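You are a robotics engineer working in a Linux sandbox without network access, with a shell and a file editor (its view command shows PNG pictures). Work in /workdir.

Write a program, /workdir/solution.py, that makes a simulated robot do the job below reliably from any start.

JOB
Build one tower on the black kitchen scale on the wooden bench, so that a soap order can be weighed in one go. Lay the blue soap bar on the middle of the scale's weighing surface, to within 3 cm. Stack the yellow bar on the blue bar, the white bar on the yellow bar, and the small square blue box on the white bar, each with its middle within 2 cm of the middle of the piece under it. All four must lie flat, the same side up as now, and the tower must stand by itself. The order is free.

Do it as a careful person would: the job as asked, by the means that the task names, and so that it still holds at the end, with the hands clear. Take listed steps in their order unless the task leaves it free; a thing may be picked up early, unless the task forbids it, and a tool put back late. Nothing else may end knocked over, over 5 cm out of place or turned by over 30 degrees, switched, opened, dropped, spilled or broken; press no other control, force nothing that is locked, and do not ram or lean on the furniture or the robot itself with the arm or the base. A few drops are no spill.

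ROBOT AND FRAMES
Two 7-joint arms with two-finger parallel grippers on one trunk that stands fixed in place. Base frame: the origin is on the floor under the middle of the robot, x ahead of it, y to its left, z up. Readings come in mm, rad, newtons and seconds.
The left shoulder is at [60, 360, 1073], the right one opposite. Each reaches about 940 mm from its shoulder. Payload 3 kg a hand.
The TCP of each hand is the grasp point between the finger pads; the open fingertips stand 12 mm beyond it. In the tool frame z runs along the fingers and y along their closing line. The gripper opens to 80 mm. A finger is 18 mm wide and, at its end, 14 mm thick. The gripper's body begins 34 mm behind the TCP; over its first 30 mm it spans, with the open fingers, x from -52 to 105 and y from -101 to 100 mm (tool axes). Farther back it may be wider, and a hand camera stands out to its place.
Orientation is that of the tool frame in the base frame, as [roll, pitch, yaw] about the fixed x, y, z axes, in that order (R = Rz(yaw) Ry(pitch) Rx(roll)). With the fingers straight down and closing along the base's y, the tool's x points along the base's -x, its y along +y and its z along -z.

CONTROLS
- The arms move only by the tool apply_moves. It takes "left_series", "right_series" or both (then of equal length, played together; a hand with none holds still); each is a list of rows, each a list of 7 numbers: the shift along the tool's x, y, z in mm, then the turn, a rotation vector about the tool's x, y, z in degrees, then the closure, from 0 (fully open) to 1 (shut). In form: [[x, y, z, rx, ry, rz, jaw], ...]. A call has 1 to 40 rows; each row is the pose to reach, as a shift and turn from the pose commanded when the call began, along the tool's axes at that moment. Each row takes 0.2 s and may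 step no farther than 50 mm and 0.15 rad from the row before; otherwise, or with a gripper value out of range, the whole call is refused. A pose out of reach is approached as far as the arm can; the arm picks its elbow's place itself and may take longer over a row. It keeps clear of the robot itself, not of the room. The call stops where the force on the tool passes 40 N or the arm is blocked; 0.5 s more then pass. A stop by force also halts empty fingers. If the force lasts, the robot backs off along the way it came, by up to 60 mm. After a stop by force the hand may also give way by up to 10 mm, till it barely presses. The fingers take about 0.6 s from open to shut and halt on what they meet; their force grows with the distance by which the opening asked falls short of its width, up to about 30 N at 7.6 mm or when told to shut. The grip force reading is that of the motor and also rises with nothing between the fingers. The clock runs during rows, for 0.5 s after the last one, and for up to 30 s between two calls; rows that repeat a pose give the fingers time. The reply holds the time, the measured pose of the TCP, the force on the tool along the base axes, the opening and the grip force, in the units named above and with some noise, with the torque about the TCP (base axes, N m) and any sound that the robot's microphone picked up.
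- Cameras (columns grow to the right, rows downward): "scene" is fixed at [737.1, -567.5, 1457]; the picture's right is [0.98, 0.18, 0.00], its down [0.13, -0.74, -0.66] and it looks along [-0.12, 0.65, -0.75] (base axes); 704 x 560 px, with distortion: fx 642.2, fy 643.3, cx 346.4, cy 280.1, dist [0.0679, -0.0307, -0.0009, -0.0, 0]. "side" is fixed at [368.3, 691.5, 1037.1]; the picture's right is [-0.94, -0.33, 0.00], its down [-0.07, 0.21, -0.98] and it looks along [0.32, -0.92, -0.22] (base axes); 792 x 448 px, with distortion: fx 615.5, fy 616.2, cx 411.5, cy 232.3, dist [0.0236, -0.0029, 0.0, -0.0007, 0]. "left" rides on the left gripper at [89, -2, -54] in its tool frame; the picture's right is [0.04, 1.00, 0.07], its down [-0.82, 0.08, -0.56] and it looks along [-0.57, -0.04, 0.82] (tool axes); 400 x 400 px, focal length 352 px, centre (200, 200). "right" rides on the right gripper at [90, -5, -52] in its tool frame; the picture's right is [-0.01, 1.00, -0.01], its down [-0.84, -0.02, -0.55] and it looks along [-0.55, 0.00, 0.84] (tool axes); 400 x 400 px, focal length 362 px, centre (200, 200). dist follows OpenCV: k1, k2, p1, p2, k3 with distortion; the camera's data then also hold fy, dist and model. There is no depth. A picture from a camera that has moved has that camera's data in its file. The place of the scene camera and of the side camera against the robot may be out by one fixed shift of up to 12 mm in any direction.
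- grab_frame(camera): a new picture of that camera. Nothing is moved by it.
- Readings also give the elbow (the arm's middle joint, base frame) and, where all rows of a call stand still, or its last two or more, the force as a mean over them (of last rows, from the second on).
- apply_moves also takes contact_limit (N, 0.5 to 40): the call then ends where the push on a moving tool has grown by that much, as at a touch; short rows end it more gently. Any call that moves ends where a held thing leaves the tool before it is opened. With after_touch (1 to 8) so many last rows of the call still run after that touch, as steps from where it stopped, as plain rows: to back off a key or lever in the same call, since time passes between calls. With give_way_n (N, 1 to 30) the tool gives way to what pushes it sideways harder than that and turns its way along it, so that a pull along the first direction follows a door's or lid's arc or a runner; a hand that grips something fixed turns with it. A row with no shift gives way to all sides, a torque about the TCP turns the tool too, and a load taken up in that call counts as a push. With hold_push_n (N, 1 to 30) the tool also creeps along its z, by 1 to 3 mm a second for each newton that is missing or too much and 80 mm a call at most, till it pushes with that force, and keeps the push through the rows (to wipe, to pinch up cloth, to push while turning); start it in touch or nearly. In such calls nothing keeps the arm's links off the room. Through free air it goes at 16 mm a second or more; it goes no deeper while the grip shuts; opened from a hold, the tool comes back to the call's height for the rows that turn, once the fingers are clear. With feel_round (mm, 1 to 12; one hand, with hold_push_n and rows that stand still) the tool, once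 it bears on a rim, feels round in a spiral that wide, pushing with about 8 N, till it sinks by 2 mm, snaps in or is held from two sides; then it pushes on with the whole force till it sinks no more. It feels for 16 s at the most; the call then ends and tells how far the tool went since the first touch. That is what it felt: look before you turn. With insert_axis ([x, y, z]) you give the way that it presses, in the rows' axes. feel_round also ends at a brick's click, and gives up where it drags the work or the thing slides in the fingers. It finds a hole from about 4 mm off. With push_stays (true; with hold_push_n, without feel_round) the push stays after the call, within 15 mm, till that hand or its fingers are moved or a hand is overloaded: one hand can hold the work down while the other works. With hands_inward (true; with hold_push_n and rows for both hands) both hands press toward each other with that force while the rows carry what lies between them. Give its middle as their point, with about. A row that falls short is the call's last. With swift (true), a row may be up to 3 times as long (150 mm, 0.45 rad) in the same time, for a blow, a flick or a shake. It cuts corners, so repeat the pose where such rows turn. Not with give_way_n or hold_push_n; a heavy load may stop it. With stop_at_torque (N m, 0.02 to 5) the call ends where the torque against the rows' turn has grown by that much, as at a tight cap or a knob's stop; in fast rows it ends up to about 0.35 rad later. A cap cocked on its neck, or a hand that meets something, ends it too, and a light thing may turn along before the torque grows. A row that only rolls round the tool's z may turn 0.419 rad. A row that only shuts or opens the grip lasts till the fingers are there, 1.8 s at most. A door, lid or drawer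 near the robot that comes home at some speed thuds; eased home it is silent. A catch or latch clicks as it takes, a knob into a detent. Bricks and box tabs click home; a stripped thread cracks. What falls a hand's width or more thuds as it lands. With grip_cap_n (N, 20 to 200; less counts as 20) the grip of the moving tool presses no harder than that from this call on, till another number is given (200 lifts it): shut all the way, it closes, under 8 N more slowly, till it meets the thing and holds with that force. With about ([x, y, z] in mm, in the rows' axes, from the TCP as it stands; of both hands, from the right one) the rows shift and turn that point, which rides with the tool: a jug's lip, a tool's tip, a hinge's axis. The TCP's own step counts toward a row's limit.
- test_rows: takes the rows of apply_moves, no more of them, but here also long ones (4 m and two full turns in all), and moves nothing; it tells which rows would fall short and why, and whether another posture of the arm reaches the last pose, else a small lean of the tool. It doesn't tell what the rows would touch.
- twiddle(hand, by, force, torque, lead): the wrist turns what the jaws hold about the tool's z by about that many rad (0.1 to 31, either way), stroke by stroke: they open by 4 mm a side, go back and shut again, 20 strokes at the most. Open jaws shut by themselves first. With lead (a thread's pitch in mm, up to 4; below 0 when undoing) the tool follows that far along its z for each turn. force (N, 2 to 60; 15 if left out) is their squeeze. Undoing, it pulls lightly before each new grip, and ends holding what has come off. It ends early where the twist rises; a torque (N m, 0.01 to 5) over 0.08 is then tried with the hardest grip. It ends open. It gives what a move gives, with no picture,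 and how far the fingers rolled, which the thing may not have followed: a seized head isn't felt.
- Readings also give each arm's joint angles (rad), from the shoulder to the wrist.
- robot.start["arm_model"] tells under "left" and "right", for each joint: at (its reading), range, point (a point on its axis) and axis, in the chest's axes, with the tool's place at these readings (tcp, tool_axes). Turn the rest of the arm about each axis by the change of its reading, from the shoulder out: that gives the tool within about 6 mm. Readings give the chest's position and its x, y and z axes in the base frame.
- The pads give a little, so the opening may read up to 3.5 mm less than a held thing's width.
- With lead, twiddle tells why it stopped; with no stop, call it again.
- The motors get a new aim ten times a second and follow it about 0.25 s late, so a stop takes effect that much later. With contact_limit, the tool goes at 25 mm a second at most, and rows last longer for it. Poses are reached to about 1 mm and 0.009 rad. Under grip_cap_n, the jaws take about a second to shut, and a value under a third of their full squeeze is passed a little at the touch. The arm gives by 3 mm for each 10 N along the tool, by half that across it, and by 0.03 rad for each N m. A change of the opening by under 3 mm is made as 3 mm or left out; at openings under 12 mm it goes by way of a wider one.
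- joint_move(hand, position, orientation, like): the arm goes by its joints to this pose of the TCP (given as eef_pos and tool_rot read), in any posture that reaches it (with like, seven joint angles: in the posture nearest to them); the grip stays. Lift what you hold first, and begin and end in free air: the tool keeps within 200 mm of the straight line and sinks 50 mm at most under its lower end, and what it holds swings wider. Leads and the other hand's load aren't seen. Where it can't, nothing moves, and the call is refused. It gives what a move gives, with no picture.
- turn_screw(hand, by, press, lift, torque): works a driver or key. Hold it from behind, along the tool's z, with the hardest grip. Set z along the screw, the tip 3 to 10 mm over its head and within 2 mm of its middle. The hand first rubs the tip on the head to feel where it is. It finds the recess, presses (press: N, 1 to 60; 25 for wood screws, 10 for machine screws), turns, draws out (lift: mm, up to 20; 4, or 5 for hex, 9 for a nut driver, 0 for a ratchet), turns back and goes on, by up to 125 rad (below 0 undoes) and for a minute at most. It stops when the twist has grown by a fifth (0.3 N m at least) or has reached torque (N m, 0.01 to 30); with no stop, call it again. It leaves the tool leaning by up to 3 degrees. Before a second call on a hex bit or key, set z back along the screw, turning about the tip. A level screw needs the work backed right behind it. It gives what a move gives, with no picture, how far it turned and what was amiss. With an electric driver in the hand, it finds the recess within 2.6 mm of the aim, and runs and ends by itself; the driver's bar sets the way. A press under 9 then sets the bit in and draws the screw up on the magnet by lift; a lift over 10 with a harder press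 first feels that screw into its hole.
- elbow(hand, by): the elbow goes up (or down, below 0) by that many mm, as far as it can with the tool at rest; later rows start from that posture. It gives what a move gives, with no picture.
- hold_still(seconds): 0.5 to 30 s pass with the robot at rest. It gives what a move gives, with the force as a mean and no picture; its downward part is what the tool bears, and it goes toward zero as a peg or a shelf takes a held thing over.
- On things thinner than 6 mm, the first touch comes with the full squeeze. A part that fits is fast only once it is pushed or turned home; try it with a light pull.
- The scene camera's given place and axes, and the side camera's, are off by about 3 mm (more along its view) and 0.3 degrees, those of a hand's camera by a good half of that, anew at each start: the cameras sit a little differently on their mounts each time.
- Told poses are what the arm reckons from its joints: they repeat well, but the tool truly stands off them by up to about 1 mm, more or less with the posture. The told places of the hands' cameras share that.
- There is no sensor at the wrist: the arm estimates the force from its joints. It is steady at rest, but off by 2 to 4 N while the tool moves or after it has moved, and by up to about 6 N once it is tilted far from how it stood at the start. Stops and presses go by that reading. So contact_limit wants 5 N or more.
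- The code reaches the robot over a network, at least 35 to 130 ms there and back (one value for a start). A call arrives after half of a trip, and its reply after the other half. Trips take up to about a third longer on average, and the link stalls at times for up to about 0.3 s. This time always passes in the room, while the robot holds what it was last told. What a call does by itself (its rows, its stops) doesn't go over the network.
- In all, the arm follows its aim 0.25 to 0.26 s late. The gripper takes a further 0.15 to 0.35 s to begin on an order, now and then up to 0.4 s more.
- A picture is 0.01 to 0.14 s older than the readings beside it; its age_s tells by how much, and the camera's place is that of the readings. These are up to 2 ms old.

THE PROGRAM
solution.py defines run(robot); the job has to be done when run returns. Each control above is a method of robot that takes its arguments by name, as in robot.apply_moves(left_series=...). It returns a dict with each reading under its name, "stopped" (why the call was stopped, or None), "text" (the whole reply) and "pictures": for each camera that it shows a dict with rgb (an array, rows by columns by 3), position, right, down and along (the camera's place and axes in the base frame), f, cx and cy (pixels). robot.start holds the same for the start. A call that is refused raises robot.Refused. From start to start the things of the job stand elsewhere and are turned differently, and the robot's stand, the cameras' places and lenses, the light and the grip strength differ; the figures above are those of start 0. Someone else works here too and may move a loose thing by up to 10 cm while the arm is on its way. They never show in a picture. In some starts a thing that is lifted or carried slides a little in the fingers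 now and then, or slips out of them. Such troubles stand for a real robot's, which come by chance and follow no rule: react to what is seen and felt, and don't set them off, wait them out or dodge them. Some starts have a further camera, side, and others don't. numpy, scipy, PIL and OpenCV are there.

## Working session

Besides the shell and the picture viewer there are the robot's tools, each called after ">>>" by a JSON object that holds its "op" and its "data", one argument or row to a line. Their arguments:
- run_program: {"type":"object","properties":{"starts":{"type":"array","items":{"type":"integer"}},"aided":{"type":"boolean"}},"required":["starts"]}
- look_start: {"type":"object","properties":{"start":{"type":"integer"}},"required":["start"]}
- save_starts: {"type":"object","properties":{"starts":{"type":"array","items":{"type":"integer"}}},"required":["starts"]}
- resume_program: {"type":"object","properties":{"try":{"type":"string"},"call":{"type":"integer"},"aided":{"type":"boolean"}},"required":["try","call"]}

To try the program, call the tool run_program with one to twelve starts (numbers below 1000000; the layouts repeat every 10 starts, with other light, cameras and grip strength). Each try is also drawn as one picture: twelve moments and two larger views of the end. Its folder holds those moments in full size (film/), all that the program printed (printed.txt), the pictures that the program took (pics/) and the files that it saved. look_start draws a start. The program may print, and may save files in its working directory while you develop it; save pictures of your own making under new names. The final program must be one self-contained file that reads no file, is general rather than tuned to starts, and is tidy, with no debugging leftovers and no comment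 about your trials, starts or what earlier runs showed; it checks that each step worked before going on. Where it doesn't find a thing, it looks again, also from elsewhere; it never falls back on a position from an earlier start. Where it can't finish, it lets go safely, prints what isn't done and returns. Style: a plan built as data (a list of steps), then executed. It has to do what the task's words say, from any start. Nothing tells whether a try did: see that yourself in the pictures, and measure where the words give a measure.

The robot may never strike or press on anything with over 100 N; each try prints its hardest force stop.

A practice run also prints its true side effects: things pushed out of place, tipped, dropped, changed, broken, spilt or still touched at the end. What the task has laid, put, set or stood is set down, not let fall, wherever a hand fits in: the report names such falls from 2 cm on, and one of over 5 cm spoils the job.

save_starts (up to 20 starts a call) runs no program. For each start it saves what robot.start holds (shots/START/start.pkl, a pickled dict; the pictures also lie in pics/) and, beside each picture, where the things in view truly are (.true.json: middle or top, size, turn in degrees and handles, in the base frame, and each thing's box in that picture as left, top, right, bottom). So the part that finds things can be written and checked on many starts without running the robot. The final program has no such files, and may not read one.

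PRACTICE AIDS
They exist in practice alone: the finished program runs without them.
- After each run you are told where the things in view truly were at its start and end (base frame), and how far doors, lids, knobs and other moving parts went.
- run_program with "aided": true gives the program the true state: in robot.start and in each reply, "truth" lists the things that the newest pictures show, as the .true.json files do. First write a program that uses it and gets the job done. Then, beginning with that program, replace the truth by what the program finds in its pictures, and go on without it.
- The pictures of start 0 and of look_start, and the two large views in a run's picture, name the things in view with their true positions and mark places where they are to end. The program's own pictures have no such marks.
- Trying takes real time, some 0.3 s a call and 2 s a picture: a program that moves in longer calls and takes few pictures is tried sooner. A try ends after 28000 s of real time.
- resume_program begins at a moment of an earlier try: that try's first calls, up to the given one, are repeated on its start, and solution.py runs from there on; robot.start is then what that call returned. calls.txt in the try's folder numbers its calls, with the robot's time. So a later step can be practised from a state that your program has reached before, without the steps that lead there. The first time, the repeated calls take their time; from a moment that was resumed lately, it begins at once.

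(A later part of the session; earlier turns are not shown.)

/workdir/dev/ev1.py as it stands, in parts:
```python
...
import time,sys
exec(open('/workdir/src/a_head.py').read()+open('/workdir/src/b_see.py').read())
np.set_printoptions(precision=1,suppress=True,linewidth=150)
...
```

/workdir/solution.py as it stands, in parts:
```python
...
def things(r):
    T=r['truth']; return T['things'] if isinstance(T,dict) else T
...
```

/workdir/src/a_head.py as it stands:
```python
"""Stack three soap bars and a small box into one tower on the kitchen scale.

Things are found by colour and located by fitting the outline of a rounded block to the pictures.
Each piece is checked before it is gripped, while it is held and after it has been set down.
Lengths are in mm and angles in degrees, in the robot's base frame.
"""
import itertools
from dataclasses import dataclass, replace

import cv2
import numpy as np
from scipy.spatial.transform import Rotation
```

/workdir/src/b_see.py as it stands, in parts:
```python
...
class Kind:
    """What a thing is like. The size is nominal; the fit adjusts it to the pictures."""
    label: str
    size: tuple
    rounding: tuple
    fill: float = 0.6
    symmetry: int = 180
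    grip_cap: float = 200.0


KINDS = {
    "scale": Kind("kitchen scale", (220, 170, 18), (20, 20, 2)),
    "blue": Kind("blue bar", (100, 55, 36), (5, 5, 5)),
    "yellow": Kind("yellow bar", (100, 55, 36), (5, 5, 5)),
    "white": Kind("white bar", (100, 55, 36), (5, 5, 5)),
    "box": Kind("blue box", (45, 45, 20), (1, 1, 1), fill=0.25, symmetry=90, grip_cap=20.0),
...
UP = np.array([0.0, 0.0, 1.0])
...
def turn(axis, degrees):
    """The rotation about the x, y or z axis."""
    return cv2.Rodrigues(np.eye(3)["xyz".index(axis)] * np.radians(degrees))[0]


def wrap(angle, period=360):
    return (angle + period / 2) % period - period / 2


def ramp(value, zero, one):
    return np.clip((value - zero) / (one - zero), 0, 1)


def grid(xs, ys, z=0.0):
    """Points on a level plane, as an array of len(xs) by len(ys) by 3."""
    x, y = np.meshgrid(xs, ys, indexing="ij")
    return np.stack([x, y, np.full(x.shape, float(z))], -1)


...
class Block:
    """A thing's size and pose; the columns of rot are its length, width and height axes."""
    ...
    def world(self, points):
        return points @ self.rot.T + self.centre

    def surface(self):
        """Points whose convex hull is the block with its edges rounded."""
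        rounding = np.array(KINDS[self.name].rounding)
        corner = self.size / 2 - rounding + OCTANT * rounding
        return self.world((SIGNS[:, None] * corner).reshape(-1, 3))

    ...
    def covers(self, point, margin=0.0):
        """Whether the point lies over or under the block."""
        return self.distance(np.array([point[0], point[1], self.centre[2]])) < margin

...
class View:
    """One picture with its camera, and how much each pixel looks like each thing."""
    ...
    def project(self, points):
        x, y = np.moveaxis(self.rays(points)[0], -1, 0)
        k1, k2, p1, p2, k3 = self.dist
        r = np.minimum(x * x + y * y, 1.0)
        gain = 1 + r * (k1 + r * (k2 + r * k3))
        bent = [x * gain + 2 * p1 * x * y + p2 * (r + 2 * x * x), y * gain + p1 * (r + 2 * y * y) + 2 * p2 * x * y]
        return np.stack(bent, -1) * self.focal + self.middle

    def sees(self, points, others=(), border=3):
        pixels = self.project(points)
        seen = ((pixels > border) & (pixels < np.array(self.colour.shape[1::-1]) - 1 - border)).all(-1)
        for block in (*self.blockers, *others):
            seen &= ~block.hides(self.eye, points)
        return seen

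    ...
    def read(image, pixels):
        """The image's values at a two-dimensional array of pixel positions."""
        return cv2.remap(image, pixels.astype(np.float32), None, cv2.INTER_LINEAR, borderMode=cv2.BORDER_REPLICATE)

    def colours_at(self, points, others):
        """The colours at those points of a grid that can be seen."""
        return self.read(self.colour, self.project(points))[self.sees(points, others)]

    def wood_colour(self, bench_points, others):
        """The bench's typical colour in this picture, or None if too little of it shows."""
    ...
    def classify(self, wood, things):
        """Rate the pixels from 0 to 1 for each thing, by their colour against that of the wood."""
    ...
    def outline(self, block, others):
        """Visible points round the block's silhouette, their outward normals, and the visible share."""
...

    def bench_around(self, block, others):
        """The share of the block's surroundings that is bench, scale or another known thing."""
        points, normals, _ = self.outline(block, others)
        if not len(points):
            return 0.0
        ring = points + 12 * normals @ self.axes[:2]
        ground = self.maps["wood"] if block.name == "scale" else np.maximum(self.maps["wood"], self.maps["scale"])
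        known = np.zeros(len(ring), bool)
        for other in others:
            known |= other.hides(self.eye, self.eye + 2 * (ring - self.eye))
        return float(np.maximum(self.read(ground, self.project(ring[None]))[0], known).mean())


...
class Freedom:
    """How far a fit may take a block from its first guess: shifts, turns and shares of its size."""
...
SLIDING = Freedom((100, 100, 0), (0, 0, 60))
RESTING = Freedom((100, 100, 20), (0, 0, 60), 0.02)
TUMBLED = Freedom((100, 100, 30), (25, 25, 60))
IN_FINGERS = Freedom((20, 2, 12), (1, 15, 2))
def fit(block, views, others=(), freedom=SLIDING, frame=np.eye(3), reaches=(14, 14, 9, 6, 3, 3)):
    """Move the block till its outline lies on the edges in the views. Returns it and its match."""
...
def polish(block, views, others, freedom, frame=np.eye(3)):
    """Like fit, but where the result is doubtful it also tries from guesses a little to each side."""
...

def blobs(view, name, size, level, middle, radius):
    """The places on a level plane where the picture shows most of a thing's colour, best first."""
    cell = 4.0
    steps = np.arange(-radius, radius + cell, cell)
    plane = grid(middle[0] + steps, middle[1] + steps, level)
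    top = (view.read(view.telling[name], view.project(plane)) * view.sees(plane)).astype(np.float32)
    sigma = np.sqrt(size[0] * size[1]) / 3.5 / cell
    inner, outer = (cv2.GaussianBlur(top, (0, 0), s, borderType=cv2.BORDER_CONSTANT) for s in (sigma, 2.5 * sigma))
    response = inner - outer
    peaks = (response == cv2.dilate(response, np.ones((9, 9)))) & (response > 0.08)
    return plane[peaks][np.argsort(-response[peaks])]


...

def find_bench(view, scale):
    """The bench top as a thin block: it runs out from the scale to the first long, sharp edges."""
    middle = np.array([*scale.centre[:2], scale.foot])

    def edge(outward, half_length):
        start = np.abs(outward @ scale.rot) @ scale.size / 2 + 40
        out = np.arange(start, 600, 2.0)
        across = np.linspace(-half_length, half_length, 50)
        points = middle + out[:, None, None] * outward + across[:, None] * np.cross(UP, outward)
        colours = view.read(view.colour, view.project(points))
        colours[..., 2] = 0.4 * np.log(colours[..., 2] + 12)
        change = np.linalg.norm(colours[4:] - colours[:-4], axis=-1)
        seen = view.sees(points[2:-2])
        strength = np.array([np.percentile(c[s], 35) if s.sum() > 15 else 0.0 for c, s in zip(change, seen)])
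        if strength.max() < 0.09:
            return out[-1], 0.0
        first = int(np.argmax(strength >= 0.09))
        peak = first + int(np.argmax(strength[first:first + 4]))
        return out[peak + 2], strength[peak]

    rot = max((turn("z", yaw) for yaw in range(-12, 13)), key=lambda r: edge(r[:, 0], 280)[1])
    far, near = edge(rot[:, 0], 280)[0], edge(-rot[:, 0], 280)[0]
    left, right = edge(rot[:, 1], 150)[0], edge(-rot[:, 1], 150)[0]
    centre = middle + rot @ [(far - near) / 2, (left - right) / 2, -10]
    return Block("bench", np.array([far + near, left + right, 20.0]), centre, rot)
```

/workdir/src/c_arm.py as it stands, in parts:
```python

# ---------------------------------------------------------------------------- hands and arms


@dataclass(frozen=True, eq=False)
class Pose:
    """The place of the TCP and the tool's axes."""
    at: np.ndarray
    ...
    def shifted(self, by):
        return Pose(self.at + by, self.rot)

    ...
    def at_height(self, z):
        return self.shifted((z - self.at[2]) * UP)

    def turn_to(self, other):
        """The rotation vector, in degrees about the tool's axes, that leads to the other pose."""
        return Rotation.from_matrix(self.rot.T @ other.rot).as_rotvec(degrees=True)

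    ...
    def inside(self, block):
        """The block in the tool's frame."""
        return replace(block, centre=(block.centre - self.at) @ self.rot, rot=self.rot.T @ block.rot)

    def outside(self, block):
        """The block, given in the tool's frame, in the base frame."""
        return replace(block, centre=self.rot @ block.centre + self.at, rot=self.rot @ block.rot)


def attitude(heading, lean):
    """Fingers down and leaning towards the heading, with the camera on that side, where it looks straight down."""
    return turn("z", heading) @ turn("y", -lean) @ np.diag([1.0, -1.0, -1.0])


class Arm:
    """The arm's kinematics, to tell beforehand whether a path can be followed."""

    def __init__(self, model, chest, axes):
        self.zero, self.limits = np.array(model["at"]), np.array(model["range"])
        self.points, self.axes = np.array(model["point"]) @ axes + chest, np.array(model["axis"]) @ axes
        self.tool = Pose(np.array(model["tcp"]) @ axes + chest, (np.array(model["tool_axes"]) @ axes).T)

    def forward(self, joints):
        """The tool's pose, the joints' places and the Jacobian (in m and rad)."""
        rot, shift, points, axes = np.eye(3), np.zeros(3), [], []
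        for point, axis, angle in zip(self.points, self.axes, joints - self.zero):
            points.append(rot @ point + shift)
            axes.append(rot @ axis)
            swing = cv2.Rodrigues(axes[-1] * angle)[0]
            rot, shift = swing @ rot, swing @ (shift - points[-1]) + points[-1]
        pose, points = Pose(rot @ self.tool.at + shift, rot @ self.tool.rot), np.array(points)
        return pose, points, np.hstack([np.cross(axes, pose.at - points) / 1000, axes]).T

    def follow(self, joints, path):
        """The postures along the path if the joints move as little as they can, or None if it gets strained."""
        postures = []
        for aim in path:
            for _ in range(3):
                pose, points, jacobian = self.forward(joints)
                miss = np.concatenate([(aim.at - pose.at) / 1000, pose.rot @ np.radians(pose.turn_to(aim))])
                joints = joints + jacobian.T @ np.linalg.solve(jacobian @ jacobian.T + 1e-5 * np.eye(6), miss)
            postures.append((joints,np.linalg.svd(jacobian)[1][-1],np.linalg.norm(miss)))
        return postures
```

View /workdir/dev/z.png

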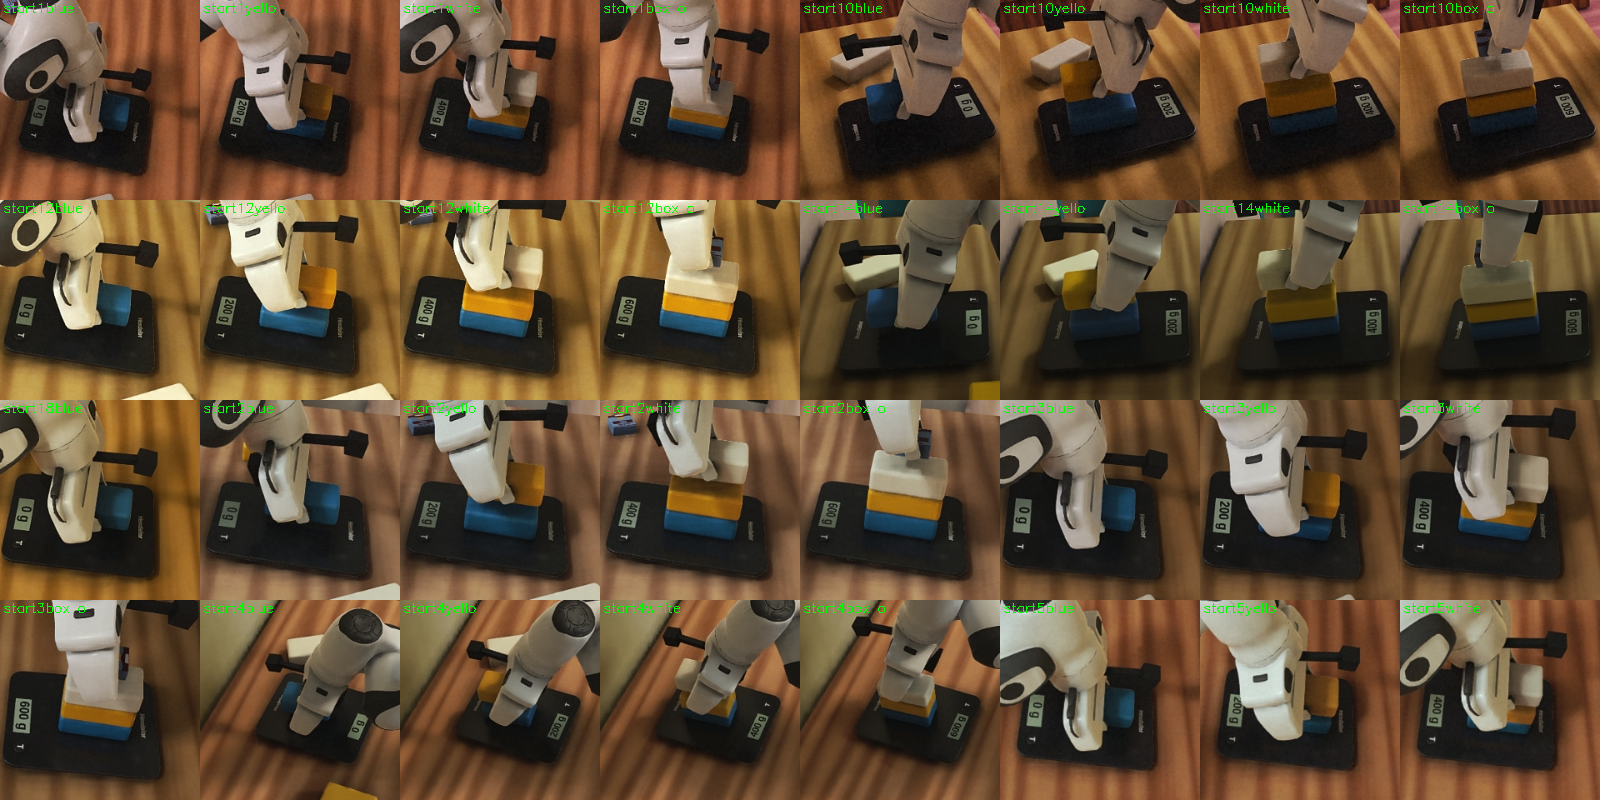

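```bash
cd /workdir && python3 - <<'E'
import re
s=open('src/b_see.py').read()
s=s.replace('''    grip_cap: float = 200.0
''','''    grip_cap: float = 40.0
''')
s=s.replace('''    def surface(self):''','''    def widened(self, by):
        return replace(self, size=self.size + (2 * by, 2 * by, 0))

    def apart(self, other):
        """The level distance between the two blocks' middles."""
        return float(np.linalg.norm((self.centre - other.centre)[:2]))

    def surface(self):''')
a=s.index('def blobs('); b=s.index('def find_bench')
s=s[:a]+'''def blobs(view, name, size, others, support, level):
    """The places over the support, at this level, where the picture shows most of a thing's colour, best first."""
    cell = 4.0
    xs, ys = (np.arange(-extent, extent, cell) for extent in support.size[:2] / 2 + 100)
    plane = support.world(grid(xs, ys, level - support.centre[2]))
    top = (view.read(view.telling[name], view.project(plane)) * view.sees(plane, others)).astype(np.float32)
    sigma = np.sqrt(size[0] * size[1]) / 3.5 / cell
    inner, outer = (cv2.GaussianBlur(top, (0, 0), s, borderType=cv2.BORDER_CONSTANT) for s in (sigma, 2.5 * sigma))
    response = inner - outer
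    peaks = (response == cv2.dilate(response, np.ones((9, 9)))) & (response > 0.08)
    return [place for place in plane[peaks][np.argsort(-response[peaks])] if support.covers(place, 20)]


def search(name, view, others, support, rest=np.eye(3), freedom=SLIDING):
    """Look for a thing that rests on the support. Returns the fits with their matches."""
    size = np.array(KINDS[name].size, float)
    found = []
    for place in blobs(view, name, size, others, support, support.top + np.abs(rest[2]) @ size / 2)[:4]:
        yaws = range(0, KINDS[name].symmetry if rest[2, 2] > 0.5 else 180, 30)
        guesses = [Block(name, size, place, turn("z", yaw) @ rest) for yaw in yaws]
        rough = max((fit(guess, [view], others, reaches=(25, 18, 12, 6)) for guess in guesses), key=lambda f: f[1])
        block, match = polish(rough[0], [view], others, freedom)
        shown = ramp(view.outline(block, others)[2], 0.25, 0.7) * ramp(view.bench_around(block, others), 0.05, 0.35)
        if support.covers(block.centre, 10):
            found.append((block, match * float(shown)))
    return found


def face_display(scale, views, others):
    """The scale with its length axis pointing from the pale display towards the weighing surface."""
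    patch = grid(np.linspace(0.33, 0.40, 6), np.linspace(-0.12, 0.12, 12), 0.5) * scale.size
    lead = 0.0
    for view in views:
        back, front = (view.colours_at(scale.world(patch * (end, 1, 1)), others)[:, 2] for end in (-1, 1))
        if min(len(back), len(front)) > 20:
            lead += np.log((np.median(back) + 12) / (np.median(front) + 12))
    towards = lead if lead else scale.rot[0, 0]
    return scale if towards > 0 else replace(scale, rot=turn("z", 180) @ scale.rot)


'''+s[b:]
s=s.replace('''RESTING = Freedom((100, 100, 20), (0, 0, 60), 0.02)
''','''SIZING = Freedom((100, 100, 0), (0, 0, 60), 0.02)
FLOATING = Freedom((100, 100, 40), (0, 0, 60))
''')
open('src/b_see.py','w').write(s)

s=open('src/c_arm.py').read()
s=s[:s.index('class Arm:')]+'''def hand_parts(opening):
    """Fingers, gripper, wrist and camera as blocks in the tool's frame."""
    spans = [((-22, -102, -46), (22, 102, -34)), ((-32, -102, -95), (32, 102, -46)),
             ((-53, -25, -95), (-30, 25, -46)), ((-50, -50, -260), (50, 50, -95)),
             ((30, -12, -92), (80, 12, -68)), ((80, -22, -92), (124, 22, -48))]
    for side in (-1, 1):
        pad = side * opening / 2
        spans += [((-9, pad, -8), (9, pad + side * 14, 12)), ((-11, pad, -34), (11, pad + side * 26, -8))]
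    return [Block("hand", np.abs(np.subtract(b, a)), np.add(a, b) / 2, np.eye(3)) for a, b in spans]


@lru_cache(maxsize=None)
def hand_points(opening):
    """Points that fill the hand, in the tool's frame."""
    points = []
    for part in hand_parts(opening):
        ticks = [np.linspace(-0.5, 0.5, int(extent / 16) + 2) for extent in part.size]
        points.append(part.world(np.array(list(itertools.product(*ticks))) * part.size))
    return np.vstack(points)


def hand_is_clear(poses, opening, obstacles):
    points = np.vstack([hand_points(opening) @ pose.rot.T + pose.at for pose in poses])
    return all(block.distance(points).min() > 2 for block in obstacles)


class Arm:
    """An arm's kinematics, to tell beforehand whether it can follow a way."""

    # The arm waits beside the bench, out of the scene camera's view, with the elbow swung in or out.
    READY = np.array([-0.08, -0.42, 0.0, 2.64, 0.0, 0.92, -3.1])
    SWING = np.array([1.0, 0.0, -1.0, 0.0, -0.55, 0.0, 0.44])

    def __init__(self, model, chest, axes):
        self.zero, self.limits = np.array(model["at"]), np.array(model["range"])
        self.points, self.axes = np.array(model["point"]) @ axes + chest, np.array(model["axis"]) @ axes
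        self.axes /= np.linalg.norm(self.axes, axis=1, keepdims=True)
        self.tool = Pose(np.array(model["tcp"]) @ axes + chest, (np.array(model["tool_axes"]) @ axes).T)
        self.ready = self.forward(self.READY)[0]
        self.postures = [self.solve(self.READY + swing * self.SWING, self.ready, 5)[0]
                         for swing in (0, 0.25, -0.25, 0.5, -0.5, -0.75, 0.75)]

    def forward(self, joints):
        """The tool's pose, the joints' places and the Jacobian (in m and rad)."""
        rot, shift, points, axes = np.eye(3), np.zeros(3), [], []
        for point, axis, angle in zip(self.points, self.axes, joints - self.zero):
            points.append(rot @ point + shift)
            axes.append(rot @ axis)
            swing = cv2.Rodrigues(axes[-1] * angle)[0]
            rot, shift = swing @ rot, swing @ (shift - points[-1]) + points[-1]
        pose, points = Pose(rot @ self.tool.at + shift, rot @ self.tool.rot), np.array(points)
        return pose, points, np.hstack([np.cross(axes, pose.at - points) / 1000, axes]).T

    def solve(self, joints, aim, rounds):
        """The nearest joint angles for the aim, the joints' places, and the strain, which is 1 or less at ease."""
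        for _ in range(rounds):
            pose, points, jacobian = self.forward(joints)
            miss = np.concatenate([(aim.at - pose.at) / 1000, cv2.Rodrigues(aim.rot @ pose.rot.T)[0].ravel()])
            joints = joints + jacobian.T @ np.linalg.solve(jacobian @ jacobian.T + 1e-5 * np.eye(6), miss)
        margin = max(1e-3, np.minimum(joints - self.limits[:, 0], self.limits[:, 1] - joints).min())
        agility = max(1e-3, np.linalg.svd(jacobian, compute_uv=False)[-1])
        return joints, points, max(0.3 / margin, 0.07 / agility, np.linalg.norm(miss) / 0.015)

    def reaches(self, pose):
        """Whether the wrist can get near enough to the pose with the elbow still bent."""
        shoulder, elbow, wrist, roll = self.points[[1, 3, 5, 6]]
        to_roll = pose.back(np.linalg.norm(self.tool.at - roll)).at - shoulder
        x, y, z = to_roll @ pose.rot
        stretch = np.hypot(np.hypot(x, y) - np.linalg.norm(roll - wrist), z)
        return stretch < np.linalg.norm(elbow - shoulder) + np.linalg.norm(wrist - elbow) - 5

    def strain(self, joints, way, obstacles, limit):
        """The worst strain on the way from the ready pose; infinite past the limit or if the forearm meets a thing."""
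        worst, forearm = 0.0, []
        for start, end in zip([self.ready, *way], way):
            for aim in start.towards(end, 40, 8):
                joints, points, strain = self.solve(joints, aim, 2)
                worst = max(worst, strain)
                if worst > limit:
                    return np.inf
                forearm += [points[5], points[6], (points[3] + 2 * points[5]) / 3]
        return worst if all(block.distance(np.array(forearm)).min() > 70 for block in obstacles) else np.inf


class Setback(Exception):
    """Something is not as expected, so the job has to take stock."""


class Body:
    """The two hands, moved on straight ways, with the newest readings."""

    def __init__(self, robot):
        self.robot, self.state = robot, robot.start
        chest, axes = np.array(self.state["chest position"]), np.array(self.state["chest axes"])
        self.arms = {hand: Arm(self.state["arm_model"][hand], chest, axes) for hand in HANDS}
        self.closure = dict.fromkeys(HANDS, 0.0)

    def call(self, control, **arguments):
        try:
            self.state = control(**arguments)
        except self.robot.Refused as refusal:
            raise Setback(f"a move was refused: {refusal}") from refusal

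    def pose(self, hand):
        rot = Rotation.from_euler("xyz", self.state[f"{hand}_tool_rot"]).as_matrix()
        return Pose(np.array(self.state[f"{hand}_eef_pos"], float), rot)

    def gap(self, hand):
        return self.state[f"{hand}_finger_gap"]

    def holds(self, hand):
        return self.closure[hand] == 1 and self.gap(hand) > 12

    def is_at(self, hand, aim):
        pose = self.pose(hand)
        return np.linalg.norm(pose.at - aim.at) < 5 and np.linalg.norm(pose.turn_to(aim)) < 3

    def move(self, hand, aim, step=30, **options):
        """Move towards the aim by so many mm a row. Returns why the move was stopped, or None."""
        path = self.pose(hand).towards(aim, step, 6)
        for first in range(0, len(path), 40):
            here = self.pose(hand)
            rows = [[*((pose.at - here.at) @ here.rot), *here.turn_to(pose), self.closure[hand]]
                    for pose in path[first:first + 40]]
            self.call(self.robot.apply_moves, **{f"{hand}_series": np.array(rows).tolist()}, **options)
            if self.state["stopped"]:
                return self.state["stopped"]
        return None

    def go(self, hand, aim, step=30):
        """Move through free air, and make sure that the hand arrives with what it holds."""
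        loaded = self.holds(hand)
        stopped = self.move(hand, aim, step)
        if loaded and not self.holds(hand):
            raise Setback("the piece slipped out of the fingers")
        if not self.is_at(hand, aim):
            raise Setback(f"the {hand} hand did not arrive: {stopped or 'it fell short'}")

    def feel(self, hand, aim, step=1.5, force=6):
        """Creep towards the aim. Returns whether something was touched; a touch counts if it repeats."""
        last = None
        for _ in range(8):
            if not self.move(hand, aim, step, contact_limit=force):
                return False
            here = self.pose(hand).at
            if last is not None and np.linalg.norm(here - last) < 1.5:
                break
            last = here
        return True

    def set_opening(self, hand, opening, **options):
        self.closure[hand] = float(np.clip(1 - opening / FULL_OPENING, 0, 1))
        row = [0.0] * 6 + [self.closure[hand]]
        self.call(self.robot.apply_moves, **{f"{hand}_series": [row] * 3}, **options)

    def take_posture(self, hand, joints):
        """At the ready pose or near it, bring the arm into this posture."""
        ready = self.arms[hand].ready
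        if np.abs(self.state[f"{hand}_joint angles"] - joints).max() > 0.08:
            self.call(self.robot.joint_move, hand=hand, position=ready.at.tolist(), like=joints.tolist(),
                      orientation=Rotation.from_matrix(ready.rot).as_euler("xyz").tolist())

    def park(self, hand, free_height):
        """Draw the hand back along its fingers to the free height and bring it to the ready pose."""
        arm, pose = self.arms[hand], self.pose(hand)
        if self.is_at(hand, arm.ready):
            return
        if pose.at[2] < free_height:
            self.move(hand, pose.back((free_height - pose.at[2]) / -pose.rot[2, 2]), 20)
        heading = np.degrees(np.arctan2(pose.rot[1, 0], pose.rot[0, 0]))
        self.move(hand, Pose(arm.ready.at, attitude(heading, 0)), 40)
        self.take_posture(hand, arm.postures[0])
'''
s=s.replace('''# ---------------------------------------------------------------------------- hands and arms

''','''# ---------------------------------------------------------------------------- hands and arms

HANDS = ("left", "right")
FULL_OPENING = 80.0

''')
open('src/c_arm.py','w').write(s)

s=open('src/a_head.py').read()
s=s.replace('''import itertools
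from dataclasses import dataclass, replace
''','''import itertools
from collections import Counter
from dataclasses import dataclass, replace
from functools import lru_cache
''')
open('src/a_head.py','w').write(s)
E
cat > src/d_plan.py <<'E'


# ---------------------------------------------------------------------------- choosing a way

HIGH_LOOK, LOW_LOOK, RETREAT = 170, 60, 110
CARRY_CLEARANCE = 20
LEANS = (20, 15, 25, 10, 30, 35, 40, 45, 0, -10, -20)
WORST_STRAIN = 3.5


@dataclass(frozen=True)
class Grip:
    """How a hand takes a piece: the TCP's height over its foot and offset along the heading."""
    hand: str
    heading: float
    lean: float
    height: float
    along: float
    opening: float

    @property
    def manner(self):
        return self.hand, round(self.heading / 45), self.lean

    def pose(self, piece):
        heading = self.heading + wrap(piece.yaw - self.heading, KINDS[piece.name].symmetry)
        offset = turn("z", heading) @ [self.along, 0, self.height - piece.size[2] / 2]
        return Pose(piece.centre + offset, attitude(heading, self.lean))


@dataclass(frozen=True, eq=False)
class Route:
    """The poses that a hand passes from its ready pose on, and the posture to begin in."""
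    cost: float
    hand: str
    way: list
    grip: Grip = None
    goal: Block = None
    posture: np.ndarray = None


def easiest(routes, arms, obstacles):
    """Of the routes, given by rising cost, the best once the arm's strain is added; None if none can be followed."""
    best = None
    for route in routes:
        if best and route.cost >= best.cost:
            break
        arm = arms[route.hand]
        for posture in arm.postures:
            limit = min(WORST_STRAIN, 0.8 + (best.cost - route.cost) / 15) if best else WORST_STRAIN
            strain = arm.strain(posture, route.way, obstacles, limit)
            if strain < limit:
                best = replace(route, cost=route.cost + 15 * max(0.0, strain - 0.8), posture=posture)
    return best


def side_cost(arm, point):
    """Each hand prefers its own side."""
    return abs(point[1] - arm.ready.at[1]) / 30


def look_routes(arms, point, distances):
    """The routes that bring a hand to these distances from the point, by rising cost."""
    routes = []
    for (hand, arm), lean, heading in itertools.product(arms.items(), LEANS[:7], (0, -25, 25)):
        way = [Pose(point, attitude(heading, lean)).back(distance) for distance in distances]
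        if all(map(arm.reaches, way)):
            routes.append(Route(abs(lean - 20) + abs(heading) / 3 + side_cost(arm, point), hand, way))
    return sorted(routes, key=lambda route: route.cost)


def grips(arms, piece, failures):
    """All the ways to take the piece that are in reach, with their costs."""
    lowest = min(22.0, piece.size[2] - 2)
    quarters = range(0, 360, KINDS[piece.name].symmetry)
    for hand, quarter, lean, higher, along, play in itertools.product(
            HANDS, quarters, LEANS, (0, 4, 8, 13), (0, -0.2, 0.2), (25, 13)):
        if lowest + higher > piece.size[2] + 4:
            continue
        heading = wrap(piece.yaw + quarter)
        opening = min(FULL_OPENING, round(piece.size[1]) + play)
        grip = Grip(hand, heading, lean, lowest + higher, along * piece.size[0], opening)
        cost = (0.8 * abs(lean - 20) + 0.15 * abs(heading) + 2 * higher + 100 * abs(along) + (25 - play)
                + side_cost(arms[hand], piece.centre) + 12 * failures[piece.name, grip.manner])
        yield cost, grip


def transfer_routes(arms, piece, places, obstacles, carry_level, failures):
    """The routes that carry the piece to one of the places with the hand clear, by rising cost.

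    A place is a cost, the point for the middle of the piece's underside, and a heading.
    The obstacles are given for each hand.
    """
    usable = [(cost, grip) for cost, grip in grips(arms, piece, failures) if arms[grip.hand].reaches(grip.pose(piece))]
    pairs = sorted(itertools.product(usable, enumerate(places)), key=lambda pair: pair[0][0] + pair[1][1][0])
    clear, offered = {}, set()
    for (cost, grip), (number, (place_cost, point, heading)) in pairs:
        if (grip.manner, number) in offered or clear.get(grip) is False:
            continue
        goal = replace(piece, centre=point + piece.size[2] / 2 * UP, rot=turn("z", piece.yaw + heading - grip.heading))
        take, put = grip.pose(piece), replace(grip, heading=heading).pose(goal)
        if not arms[grip.hand].reaches(put):
            continue
        if grip not in clear:
            poses = [take.back(distance) for distance in (0, 30, LOW_LOOK, HIGH_LOOK)]
            clear[grip] = hand_is_clear(poses, grip.opening, [piece, *obstacles[grip.hand]])
        poses = [put.back(distance) for distance in (0, 30, RETREAT)]
        if clear[grip] and hand_is_clear(poses, grip.opening, obstacles[grip.hand]):
            offered.add((grip.manner, number))
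            level = max(carry_level, piece.foot + CARRY_CLEARANCE) + grip.height
            way = [take.back(HIGH_LOOK), take, take.at_height(level), put.at_height(level), put, put.back(RETREAT)]
            yield Route(cost + place_cost, grip.hand, way, grip, goal)
E
cat > src/e_job.py <<'E'


# ---------------------------------------------------------------------------- the job

# The space in front of the robot that is searched until the bench has been found.
WORK_AREA = Block("bench", np.array([600.0, 900.0, 20.0]), np.array([780.0, 0.0, 740.0]), np.eye(3))
# The weighing surface leaves out the display, so its middle lies off the scale's by this share of the length.
PAN_OFFSET = 0.082
GOOD_MATCH, FAIR_MATCH = 0.75, 0.45


class Job:
    """What is known of the things, and the steps that act on them. A step that is already done does nothing."""

    def __init__(self, robot):
        self.robot, self.body = robot, Body(robot)
        self.things, self.bench = {}, WORK_AREA
        self.wood, self.scene_shift = {}, np.zeros(3)
        self.measured = False
        self.failures = Counter()

    # -------------------------------------------------- what is known

    def others(self, name):
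        return [thing for thing in self.things.values() if thing.name != name]

    def middle(self, name):
        """The point on a thing's top where the next piece belongs."""
        thing = self.things[name]
        return thing.world(thing.size * (PAN_OFFSET if name == "scale" else 0, 0, 0.5))

    def offset(self, name, base):
        """How far the piece is from the middle of its base; infinite unless it lies flat on it."""
        if name not in self.things or base not in self.things:
            return np.inf
        piece, middle = self.things[name], self.middle(base)
        flat = piece.tilt < 4 and abs(piece.foot - middle[2]) < 4
        return float(np.linalg.norm((piece.centre - middle)[:2])) if flat else np.inf

    def lying_on(self, name):
        """The pieces that rest on or lean against the thing's top, highest first."""
        thing = self.things[name]
        above = [other for other in self.others(name)
                 if other.top > thing.top + 5 and thing.covers(other.centre, other.size[1] / 2 - 5)]
        return sorted(above, key=lambda other: -other.top)

    def tallest(self, name=None):
        return max(block.top for block in (self.bench, *self.others(name)))

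    def obstacles(self, hand, name=None, margin=0):
        """What this hand has to keep clear of: the things, the bench, what stands behind it and the other hand."""
        wall = replace(self.bench, size=np.array([400.0, 2000, 2000]),
                       centre=self.bench.world(np.array([self.bench.size[0] / 2 + 200, 0, 0])))
        parked = self.body.arms[HANDS[1 - HANDS.index(hand)]].ready
        other_hand = parked.outside(Block("hand", np.array([200.0, 230, 300]), np.array([35.0, 0, -130]), np.eye(3)))
        return [self.bench, wall, other_hand, *(thing.widened(margin) for thing in self.others(name))]

    # -------------------------------------------------- looking

    def look(self, camera):
        """A new picture, with the hands as things that may block the view."""
        picture = self.robot.grab_frame(camera=camera)["pictures"][camera]
        if camera in HANDS:
            pose, reach = self.body.pose(camera), self.body.gap(camera) / 2 + 14
            fingers = [Block("hand", np.array([24.0, 32, 52]), np.array([0, y, -11]), np.eye(3)) for y in (-reach, reach)]
            view = View(picture, map(pose.outside, fingers))
        else:
            view = View(picture, [self.body.pose(hand).outside(part.widened(4))
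                                  for hand in HANDS for part in hand_parts(self.body.gap(hand))])
            view.eye += self.scene_shift
        middle = self.things["scale"].centre if "scale" in self.things else self.bench.centre
        points = grid(middle[0] + np.arange(-170, 171, 8), middle[1] + np.arange(-330, 331, 8), self.bench.top)
        wood = view.wood_colour(points, [thing.widened(5) for thing in self.things.values()])
        if wood is not None:
            self.wood[camera] = wood
        if not self.wood:
            raise Setback("the bench was not found")
        return view.classify(self.wood.get(camera, next(iter(self.wood.values()))), list(self.things.values()))

    def confirm(self, view):
        """Keep or correct the things that the view bears out, and forget the others."""
        steady = []
        for thing in sorted(self.things.values(), key=lambda thing: -thing.top):
            seen, match = polish(thing, [view], self.others(thing.name), SLIDING)
            loaded = any(other.foot > thing.top - 4 and thing.covers(other.centre) for other in steady)
            if match >= GOOD_MATCH and seen.apart(thing) > 8:
                self.things[thing.name] = seen
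            elif loaded or match >= FAIR_MATCH and seen.apart(thing) <= 8:
                steady.append(thing)
            else:
                del self.things[thing.name]

    def find_missing(self, view):
        """Search the view for each thing whose place is not known."""
        if "scale" not in self.things:
            found = search("scale", view, self.others("scale"), self.bench, freedom=SLIDING if self.measured else FLOATING)
            scale, match = max(found, key=lambda f: f[1], default=(None, 0))
            if match < FAIR_MATCH:
                return
            self.things["scale"] = face_display(scale, [view], self.others("scale"))
            if not self.measured:
                self.bench = find_bench(view, scale)
        for name in [name for name in KINDS if name not in self.things]:
            others = self.others(name)
            found = [(piece, match) for support in (self.bench, *others) if support.tilt < 4
                     for piece, match in search(name, view, others, support)
                     if not any(other.covers(piece.centre) and other.top > piece.foot + 4 for other in others)]
            piece, match = max(found, key=lambda f: f[1], default=(None, 0))
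            if match >= FAIR_MATCH:
                self.things[name] = piece

    def park(self):
        for hand in HANDS:
            self.body.park(hand, self.tallest() + 60)

    def start_route(self, routes):
        """Choose the easiest of the routes and bring its arm into the posture for it; None if there is none."""
        route = easiest(routes, self.body.arms, [self.bench, *self.things.values()])
        if route:
            self.body.take_posture(route.hand, route.posture)
        return route

    def survey(self):
        """Find every thing with the scene camera, or else with the hands' cameras."""
        self.park()
        view = self.look("scene")
        self.confirm(view)
        self.find_missing(view)
        middle = self.things["scale"].centre if "scale" in self.things else self.bench.centre
        for across, along in itertools.product((0, 220, -220), (-130, 40)):
            if len(self.things) == len(KINDS):
                return
            point = np.array([middle[0] + along, middle[1] + across, self.bench.top])
            route = self.start_route(look_routes(self.body.arms, point, [270]))
            if route:
                self.body.go(route.hand, route.way[0])
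                self.find_missing(self.look(route.hand))
                self.park()
        missing = [kind.label for name, kind in KINDS.items() if name not in self.things]
        if missing:
            raise Setback("not found: " + ", ".join(missing))

    def measure_scale(self):
        """Locate the scale from near by, feel for its top, and correct the scene camera by the difference."""
        if self.measured:
            return
        rough = self.things["scale"]
        route = self.start_route(look_routes(self.body.arms, self.middle("scale"), [250, 160, 0]))
        if not route:
            raise Setback("the scale is out of reach")
        hand, views = route.hand, []
        for pose in route.way[:2]:
            self.body.go(hand, pose)
            views.append(self.look(hand))
        scale, match = fit(rough, views, self.others("scale"), FLOATING, reaches=(30, 25, 18, 12, 6, 3, 3))
        if match < FAIR_MATCH:
            raise Setback("the scale is not where it was seen")
        self.things["scale"] = face_display(scale, views, self.others("scale"))

        rot = route.way[2].rot
        tips = Pose(self.middle("scale") + (12 * abs(rot[2, 2]) + 9 * abs(rot[2, 0])) * UP, rot)
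        self.body.go(hand, tips.shifted(25 * UP))
        if not self.body.feel(hand, tips.shifted(-25 * UP)):
            raise Setback("the scale's top was not felt")
        higher = self.body.pose(hand).at[2] - tips.at[2]
        self.park()

        felt = replace(self.things["scale"], centre=scale.centre + higher * UP)
        scale = fit(felt, views, self.others("scale"), SIZING)[0]
        self.scene_shift = scale.centre - rough.centre
        self.things = {name: replace(thing, centre=thing.centre + self.scene_shift) for name, thing in self.things.items()}
        self.things["scale"] = scale
        self.bench = replace(self.bench, centre=self.bench.centre + self.scene_shift)
        self.measured = True

    def locate(self, name, hand, within):
        """Refine the piece's place with the hand's camera; it has to be this near to where it is thought to be."""
        known, view = self.things[name], self.look(hand)
        piece, match = polish(replace(known, size=np.array(KINDS[name].size, float)), [view], self.others(name), SIZING)
        if match >= FAIR_MATCH:
            self.things[name] = piece
        if match < FAIR_MATCH or piece.apart(known) > within:
            raise Setback(f"the {KINDS[name].label} is not where it was expected")
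        return piece

    # -------------------------------------------------- handling

    def pick(self, name, grip):
        """Come down on the piece, looking at it on the way, and grip it. Returns it in the tool's frame."""
        hand, piece, label = grip.hand, self.things[name], KINDS[name].label
        self.body.set_opening(hand, grip.opening)
        for distance, within in ((HIGH_LOOK, 20), (LOW_LOOK, 8)):
            self.body.go(hand, grip.pose(piece).back(distance))
            piece = self.locate(name, hand, within)
        aim = grip.pose(piece)
        self.body.go(hand, aim.back(LOW_LOOK - 10))
        if self.body.feel(hand, aim, step=4, force=7) or not self.body.is_at(hand, aim):
            raise Setback(f"the fingers did not get round the {label}")
        if self.look(hand).top_shows(piece) < 0.5:
            raise Setback(f"the {label} is no longer between the fingers")
        self.body.set_opening(hand, 0, grip_cap_n=KINDS[name].grip_cap)
        if abs(self.body.gap(hand) - piece.size[1]) > 8:
            self.body.set_opening(hand, FULL_OPENING)
            raise Setback(f"the grip on the {label} failed")
        return aim.inside(piece)

    def follow_slide(self, hand, held):
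        """The piece in the tool's frame, corrected if the hand's camera shows that it has slid."""
        pose, view = self.body.pose(hand), self.look(hand)
        seen, match = fit(pose.outside(held), [view], (), IN_FINGERS, pose.rot)
        still = view.match(pose.outside(held), ())[0]
        return pose.inside(seen) if match > max(GOOD_MATCH, still + 0.25) else held

    def check_base(self, name, base):
        """Make sure that what the piece is to lie on has not been moved meanwhile."""
        view, known, others = self.look("scene"), self.things[base], self.others(base)
        seen, match = polish(known, [view], others, SLIDING)
        moved = match >= GOOD_MATCH and seen.apart(known) > 10
        gone = match < 0.25 and view.outline(known, others)[2] > 0.35
        if moved or gone:
            raise Setback(f"the {KINDS[base].label} has been moved")

    def set_down(self, hand, held, goal, opening):
        """Lower the held piece till it bears on what is under the goal, and let go. Returns where it lies."""
        rot = goal.rot @ held.rot.T
        put = Pose(goal.centre - rot @ held.centre, rot)
        self.body.go(hand, put.shifted(14 * UP), 8)
        touched = self.body.feel(hand, put.shifted(-12 * UP))
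        if not self.body.holds(hand):
            raise Setback("the piece slipped out of the fingers")
        if not touched:
            raise Setback("nothing was felt under the piece")
        self.body.set_opening(hand, opening)
        pose = self.body.pose(hand)
        self.body.go(hand, pose.back(RETREAT), 12)
        return replace(goal, centre=goal.centre + (pose.at - put.at) * (1, 1, 0))

    def carry(self, name, places, base=None):
        """Bring the piece to the best of the places. Returns whether one hand could do that at all."""
        piece, arms = self.things[name], self.body.arms
        route = None
        for margin in (8, 1):
            obstacles = {hand: self.obstacles(hand, name, margin) for hand in HANDS}
            level = self.tallest(name) + CARRY_CLEARANCE
            route = route or self.start_route(transfer_routes(arms, piece, places, obstacles, level, self.failures))
        if not route:
            return False
        hand, grip, over = route.hand, route.grip, route.way[3]
        self.failures[name, grip.manner] += 1
        held = self.pick(name, grip)
        origin, lifted = self.things[name], self.body.pose(hand).at_height(over.at[2])
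        try:
            self.body.go(hand, lifted, 15)
            self.body.go(hand, over, 20)
            held = self.follow_slide(hand, held)
            self.things[name] = self.body.pose(hand).outside(held)
            if base:
                self.check_base(name, base)
            self.things[name] = self.set_down(hand, held, route.goal, grip.opening)
        except Setback:
            del self.things[name]
            if self.body.holds(hand):
                self.put_back(hand, held, origin, lifted)
            raise
        self.failures[name, grip.manner] -= 1
        self.locate(name, hand, 15)
        return True

    def put_back(self, hand, held, origin, lifted):
        self.body.move(hand, self.body.pose(hand).at_height(lifted.at[2]), 15)
        self.body.move(hand, lifted, 20)
        self.set_down(hand, held, origin, FULL_OPENING)

    def put_aside(self, name):
        """Lay the piece on a free spot of the bench beside the scale."""
        scale, yaw = self.things["scale"], wrap(self.things["scale"].yaw, 180)
        places = []
        for along, across in itertools.product((-110, -50), (-250, -195, -140, 140, 195, 250)):
            point = scale.centre + turn("z", yaw) @ [along, across, -scale.size[2] / 2]
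            spot = replace(self.things[name], centre=point + 10 * UP, rot=turn("z", yaw)).widened(15)
            if all(other.distance(spot.surface()).min() > 0 and not spot.covers(other.centre, 20)
                   for other in self.others(name)):
                places += [((abs(point[1]) + along) / 8 + abs(skew) / 2, point, yaw + skew) for skew in (0, 180)]
        if not self.carry(name, places):
            raise Setback(f"no way was found to move the {KINDS[name].label}")
        self.survey()

    def stack(self, name, base, tolerance):
        """Lay the piece on the middle of the base, well within the tolerance."""
        if self.offset(name, base) < tolerance / 2:
            return
        for below in (name, base):
            for piece in self.lying_on(below):
                if piece.name != name:
                    self.put_aside(piece.name)
        for relayed in (False, True):
            yaw = wrap(self.things[base].yaw, 180)
            places = [(abs(skew) / 2, self.middle(base), yaw + skew) for skew in (0, 15, -15, 30, -30, 50, -50, 180)]
            if self.carry(name, places, base):
                break
            if relayed:
                raise Setback(f"no way was found to stack the {KINDS[name].label}")
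            self.put_aside(name)
        self.survey()
        if self.offset(name, base) >= tolerance / 2:
            raise Setback(f"the {KINDS[name].label} does not lie well")

    def check_tower(self, layers):
        """With the hands clear, make sure that the tower stands by itself."""
        self.body.call(self.robot.hold_still, seconds=1.0)
        self.survey()
        if any(self.offset(*layer[:2]) >= layer[2] / 2 for layer in layers):
            raise Setback("the tower has shifted")


@dataclass(frozen=True)
class Step:
    action: callable
    arguments: tuple = ()


# Each piece, what it lies on, and how far from the middle of that it may be.
LAYERS = (("blue", "scale", 30), ("yellow", "blue", 20), ("white", "yellow", 20), ("box", "white", 20))
PLAN = [
    Step(Job.survey),
    Step(Job.measure_scale),
    *(Step(Job.stack, layer) for layer in LAYERS),
    Step(Job.check_tower, (LAYERS,)),
]
ROUNDS = 14


def run(robot):
    """Carry out the plan; after a setback go through it again, which takes stock and skips what is done."""
    job = Job(robot)
    for _ in range(ROUNDS):
        try:
            for step in PLAN:
                step.action(job, *step.arguments)
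            break
        except Setback as setback:
            print(f"Setback: {setback}.")
    else:
        job.park()
    for name, base, tolerance in LAYERS:
        offset = job.offset(name, base)
        if offset < tolerance:
            print(f"The {KINDS[name].label} lies {offset:.0f} mm from its place on the {KINDS[base].label}.")
        else:
            print(f"Not done: the {KINDS[name].label} is not in its place on the {KINDS[base].label}.")
E
python3 - <<'E'
s=open('/workdir/src/b_see.py').read()
s=s.replace('''    def bench_around(''','''    def top_shows(self, block):
        """The share of the block's visible top that has its colour, against what is usual for it."""
        points = block.world(grid(np.linspace(-0.4, 0.4, 17), np.linspace(-0.35, 0.35, 9), 0.5) * block.size)
        fill = self.read(self.telling[block.name], self.project(points))[self.sees(points)]
        return float(fill.mean()) / KINDS[block.name].fill if len(fill) else 0.0

    def bench_around(''')
open('/workdir/src/b_see.py','w').write(s)
E
cat > dev/footer.py <<'E'


# dev only
import pickle as _pk, time as _t, traceback as _tb
_run = run
class _Proxy:
    def __init__(s, r): s._r = r; s.start = r.start; s.Refused = r.Refused; s.log = [('start', {}, r.start)]
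    def __getattr__(s, n):
        def f(**k):
            try: r = getattr(s._r, n)(**k)
            except s._r.Refused as e:
                s.log.append((n, k, str(e))); raise
            s.log.append((n, k, r)); return r
        return f
def run(robot):
    p = _Proxy(robot); t = _t.process_time()
    try: _run(p)
    except Exception: print(_tb.format_exc())
    finally:
        _pk.dump(p.log, open('log.pkl', 'wb')); print('cpu', round(_t.process_time() - t), 'calls', len(p.log))
E
cat > build.sh <<'E'
#!/bin/bash
cd /workdir; cat src/a_head.py src/b_see.py src/c_arm.py src/d_plan.py src/e_job.py > dev/sol.py
cp dev/sol.py solution.py
[ "$1" = dev ] && cat dev/footer.py >> solution.py
python3 -c "import ast;ast.parse(open('solution.py').read())" && wc -l solution.py
E
chmod +x build.sh; ./build.sh dev
```

```text
1115 solution.py
```

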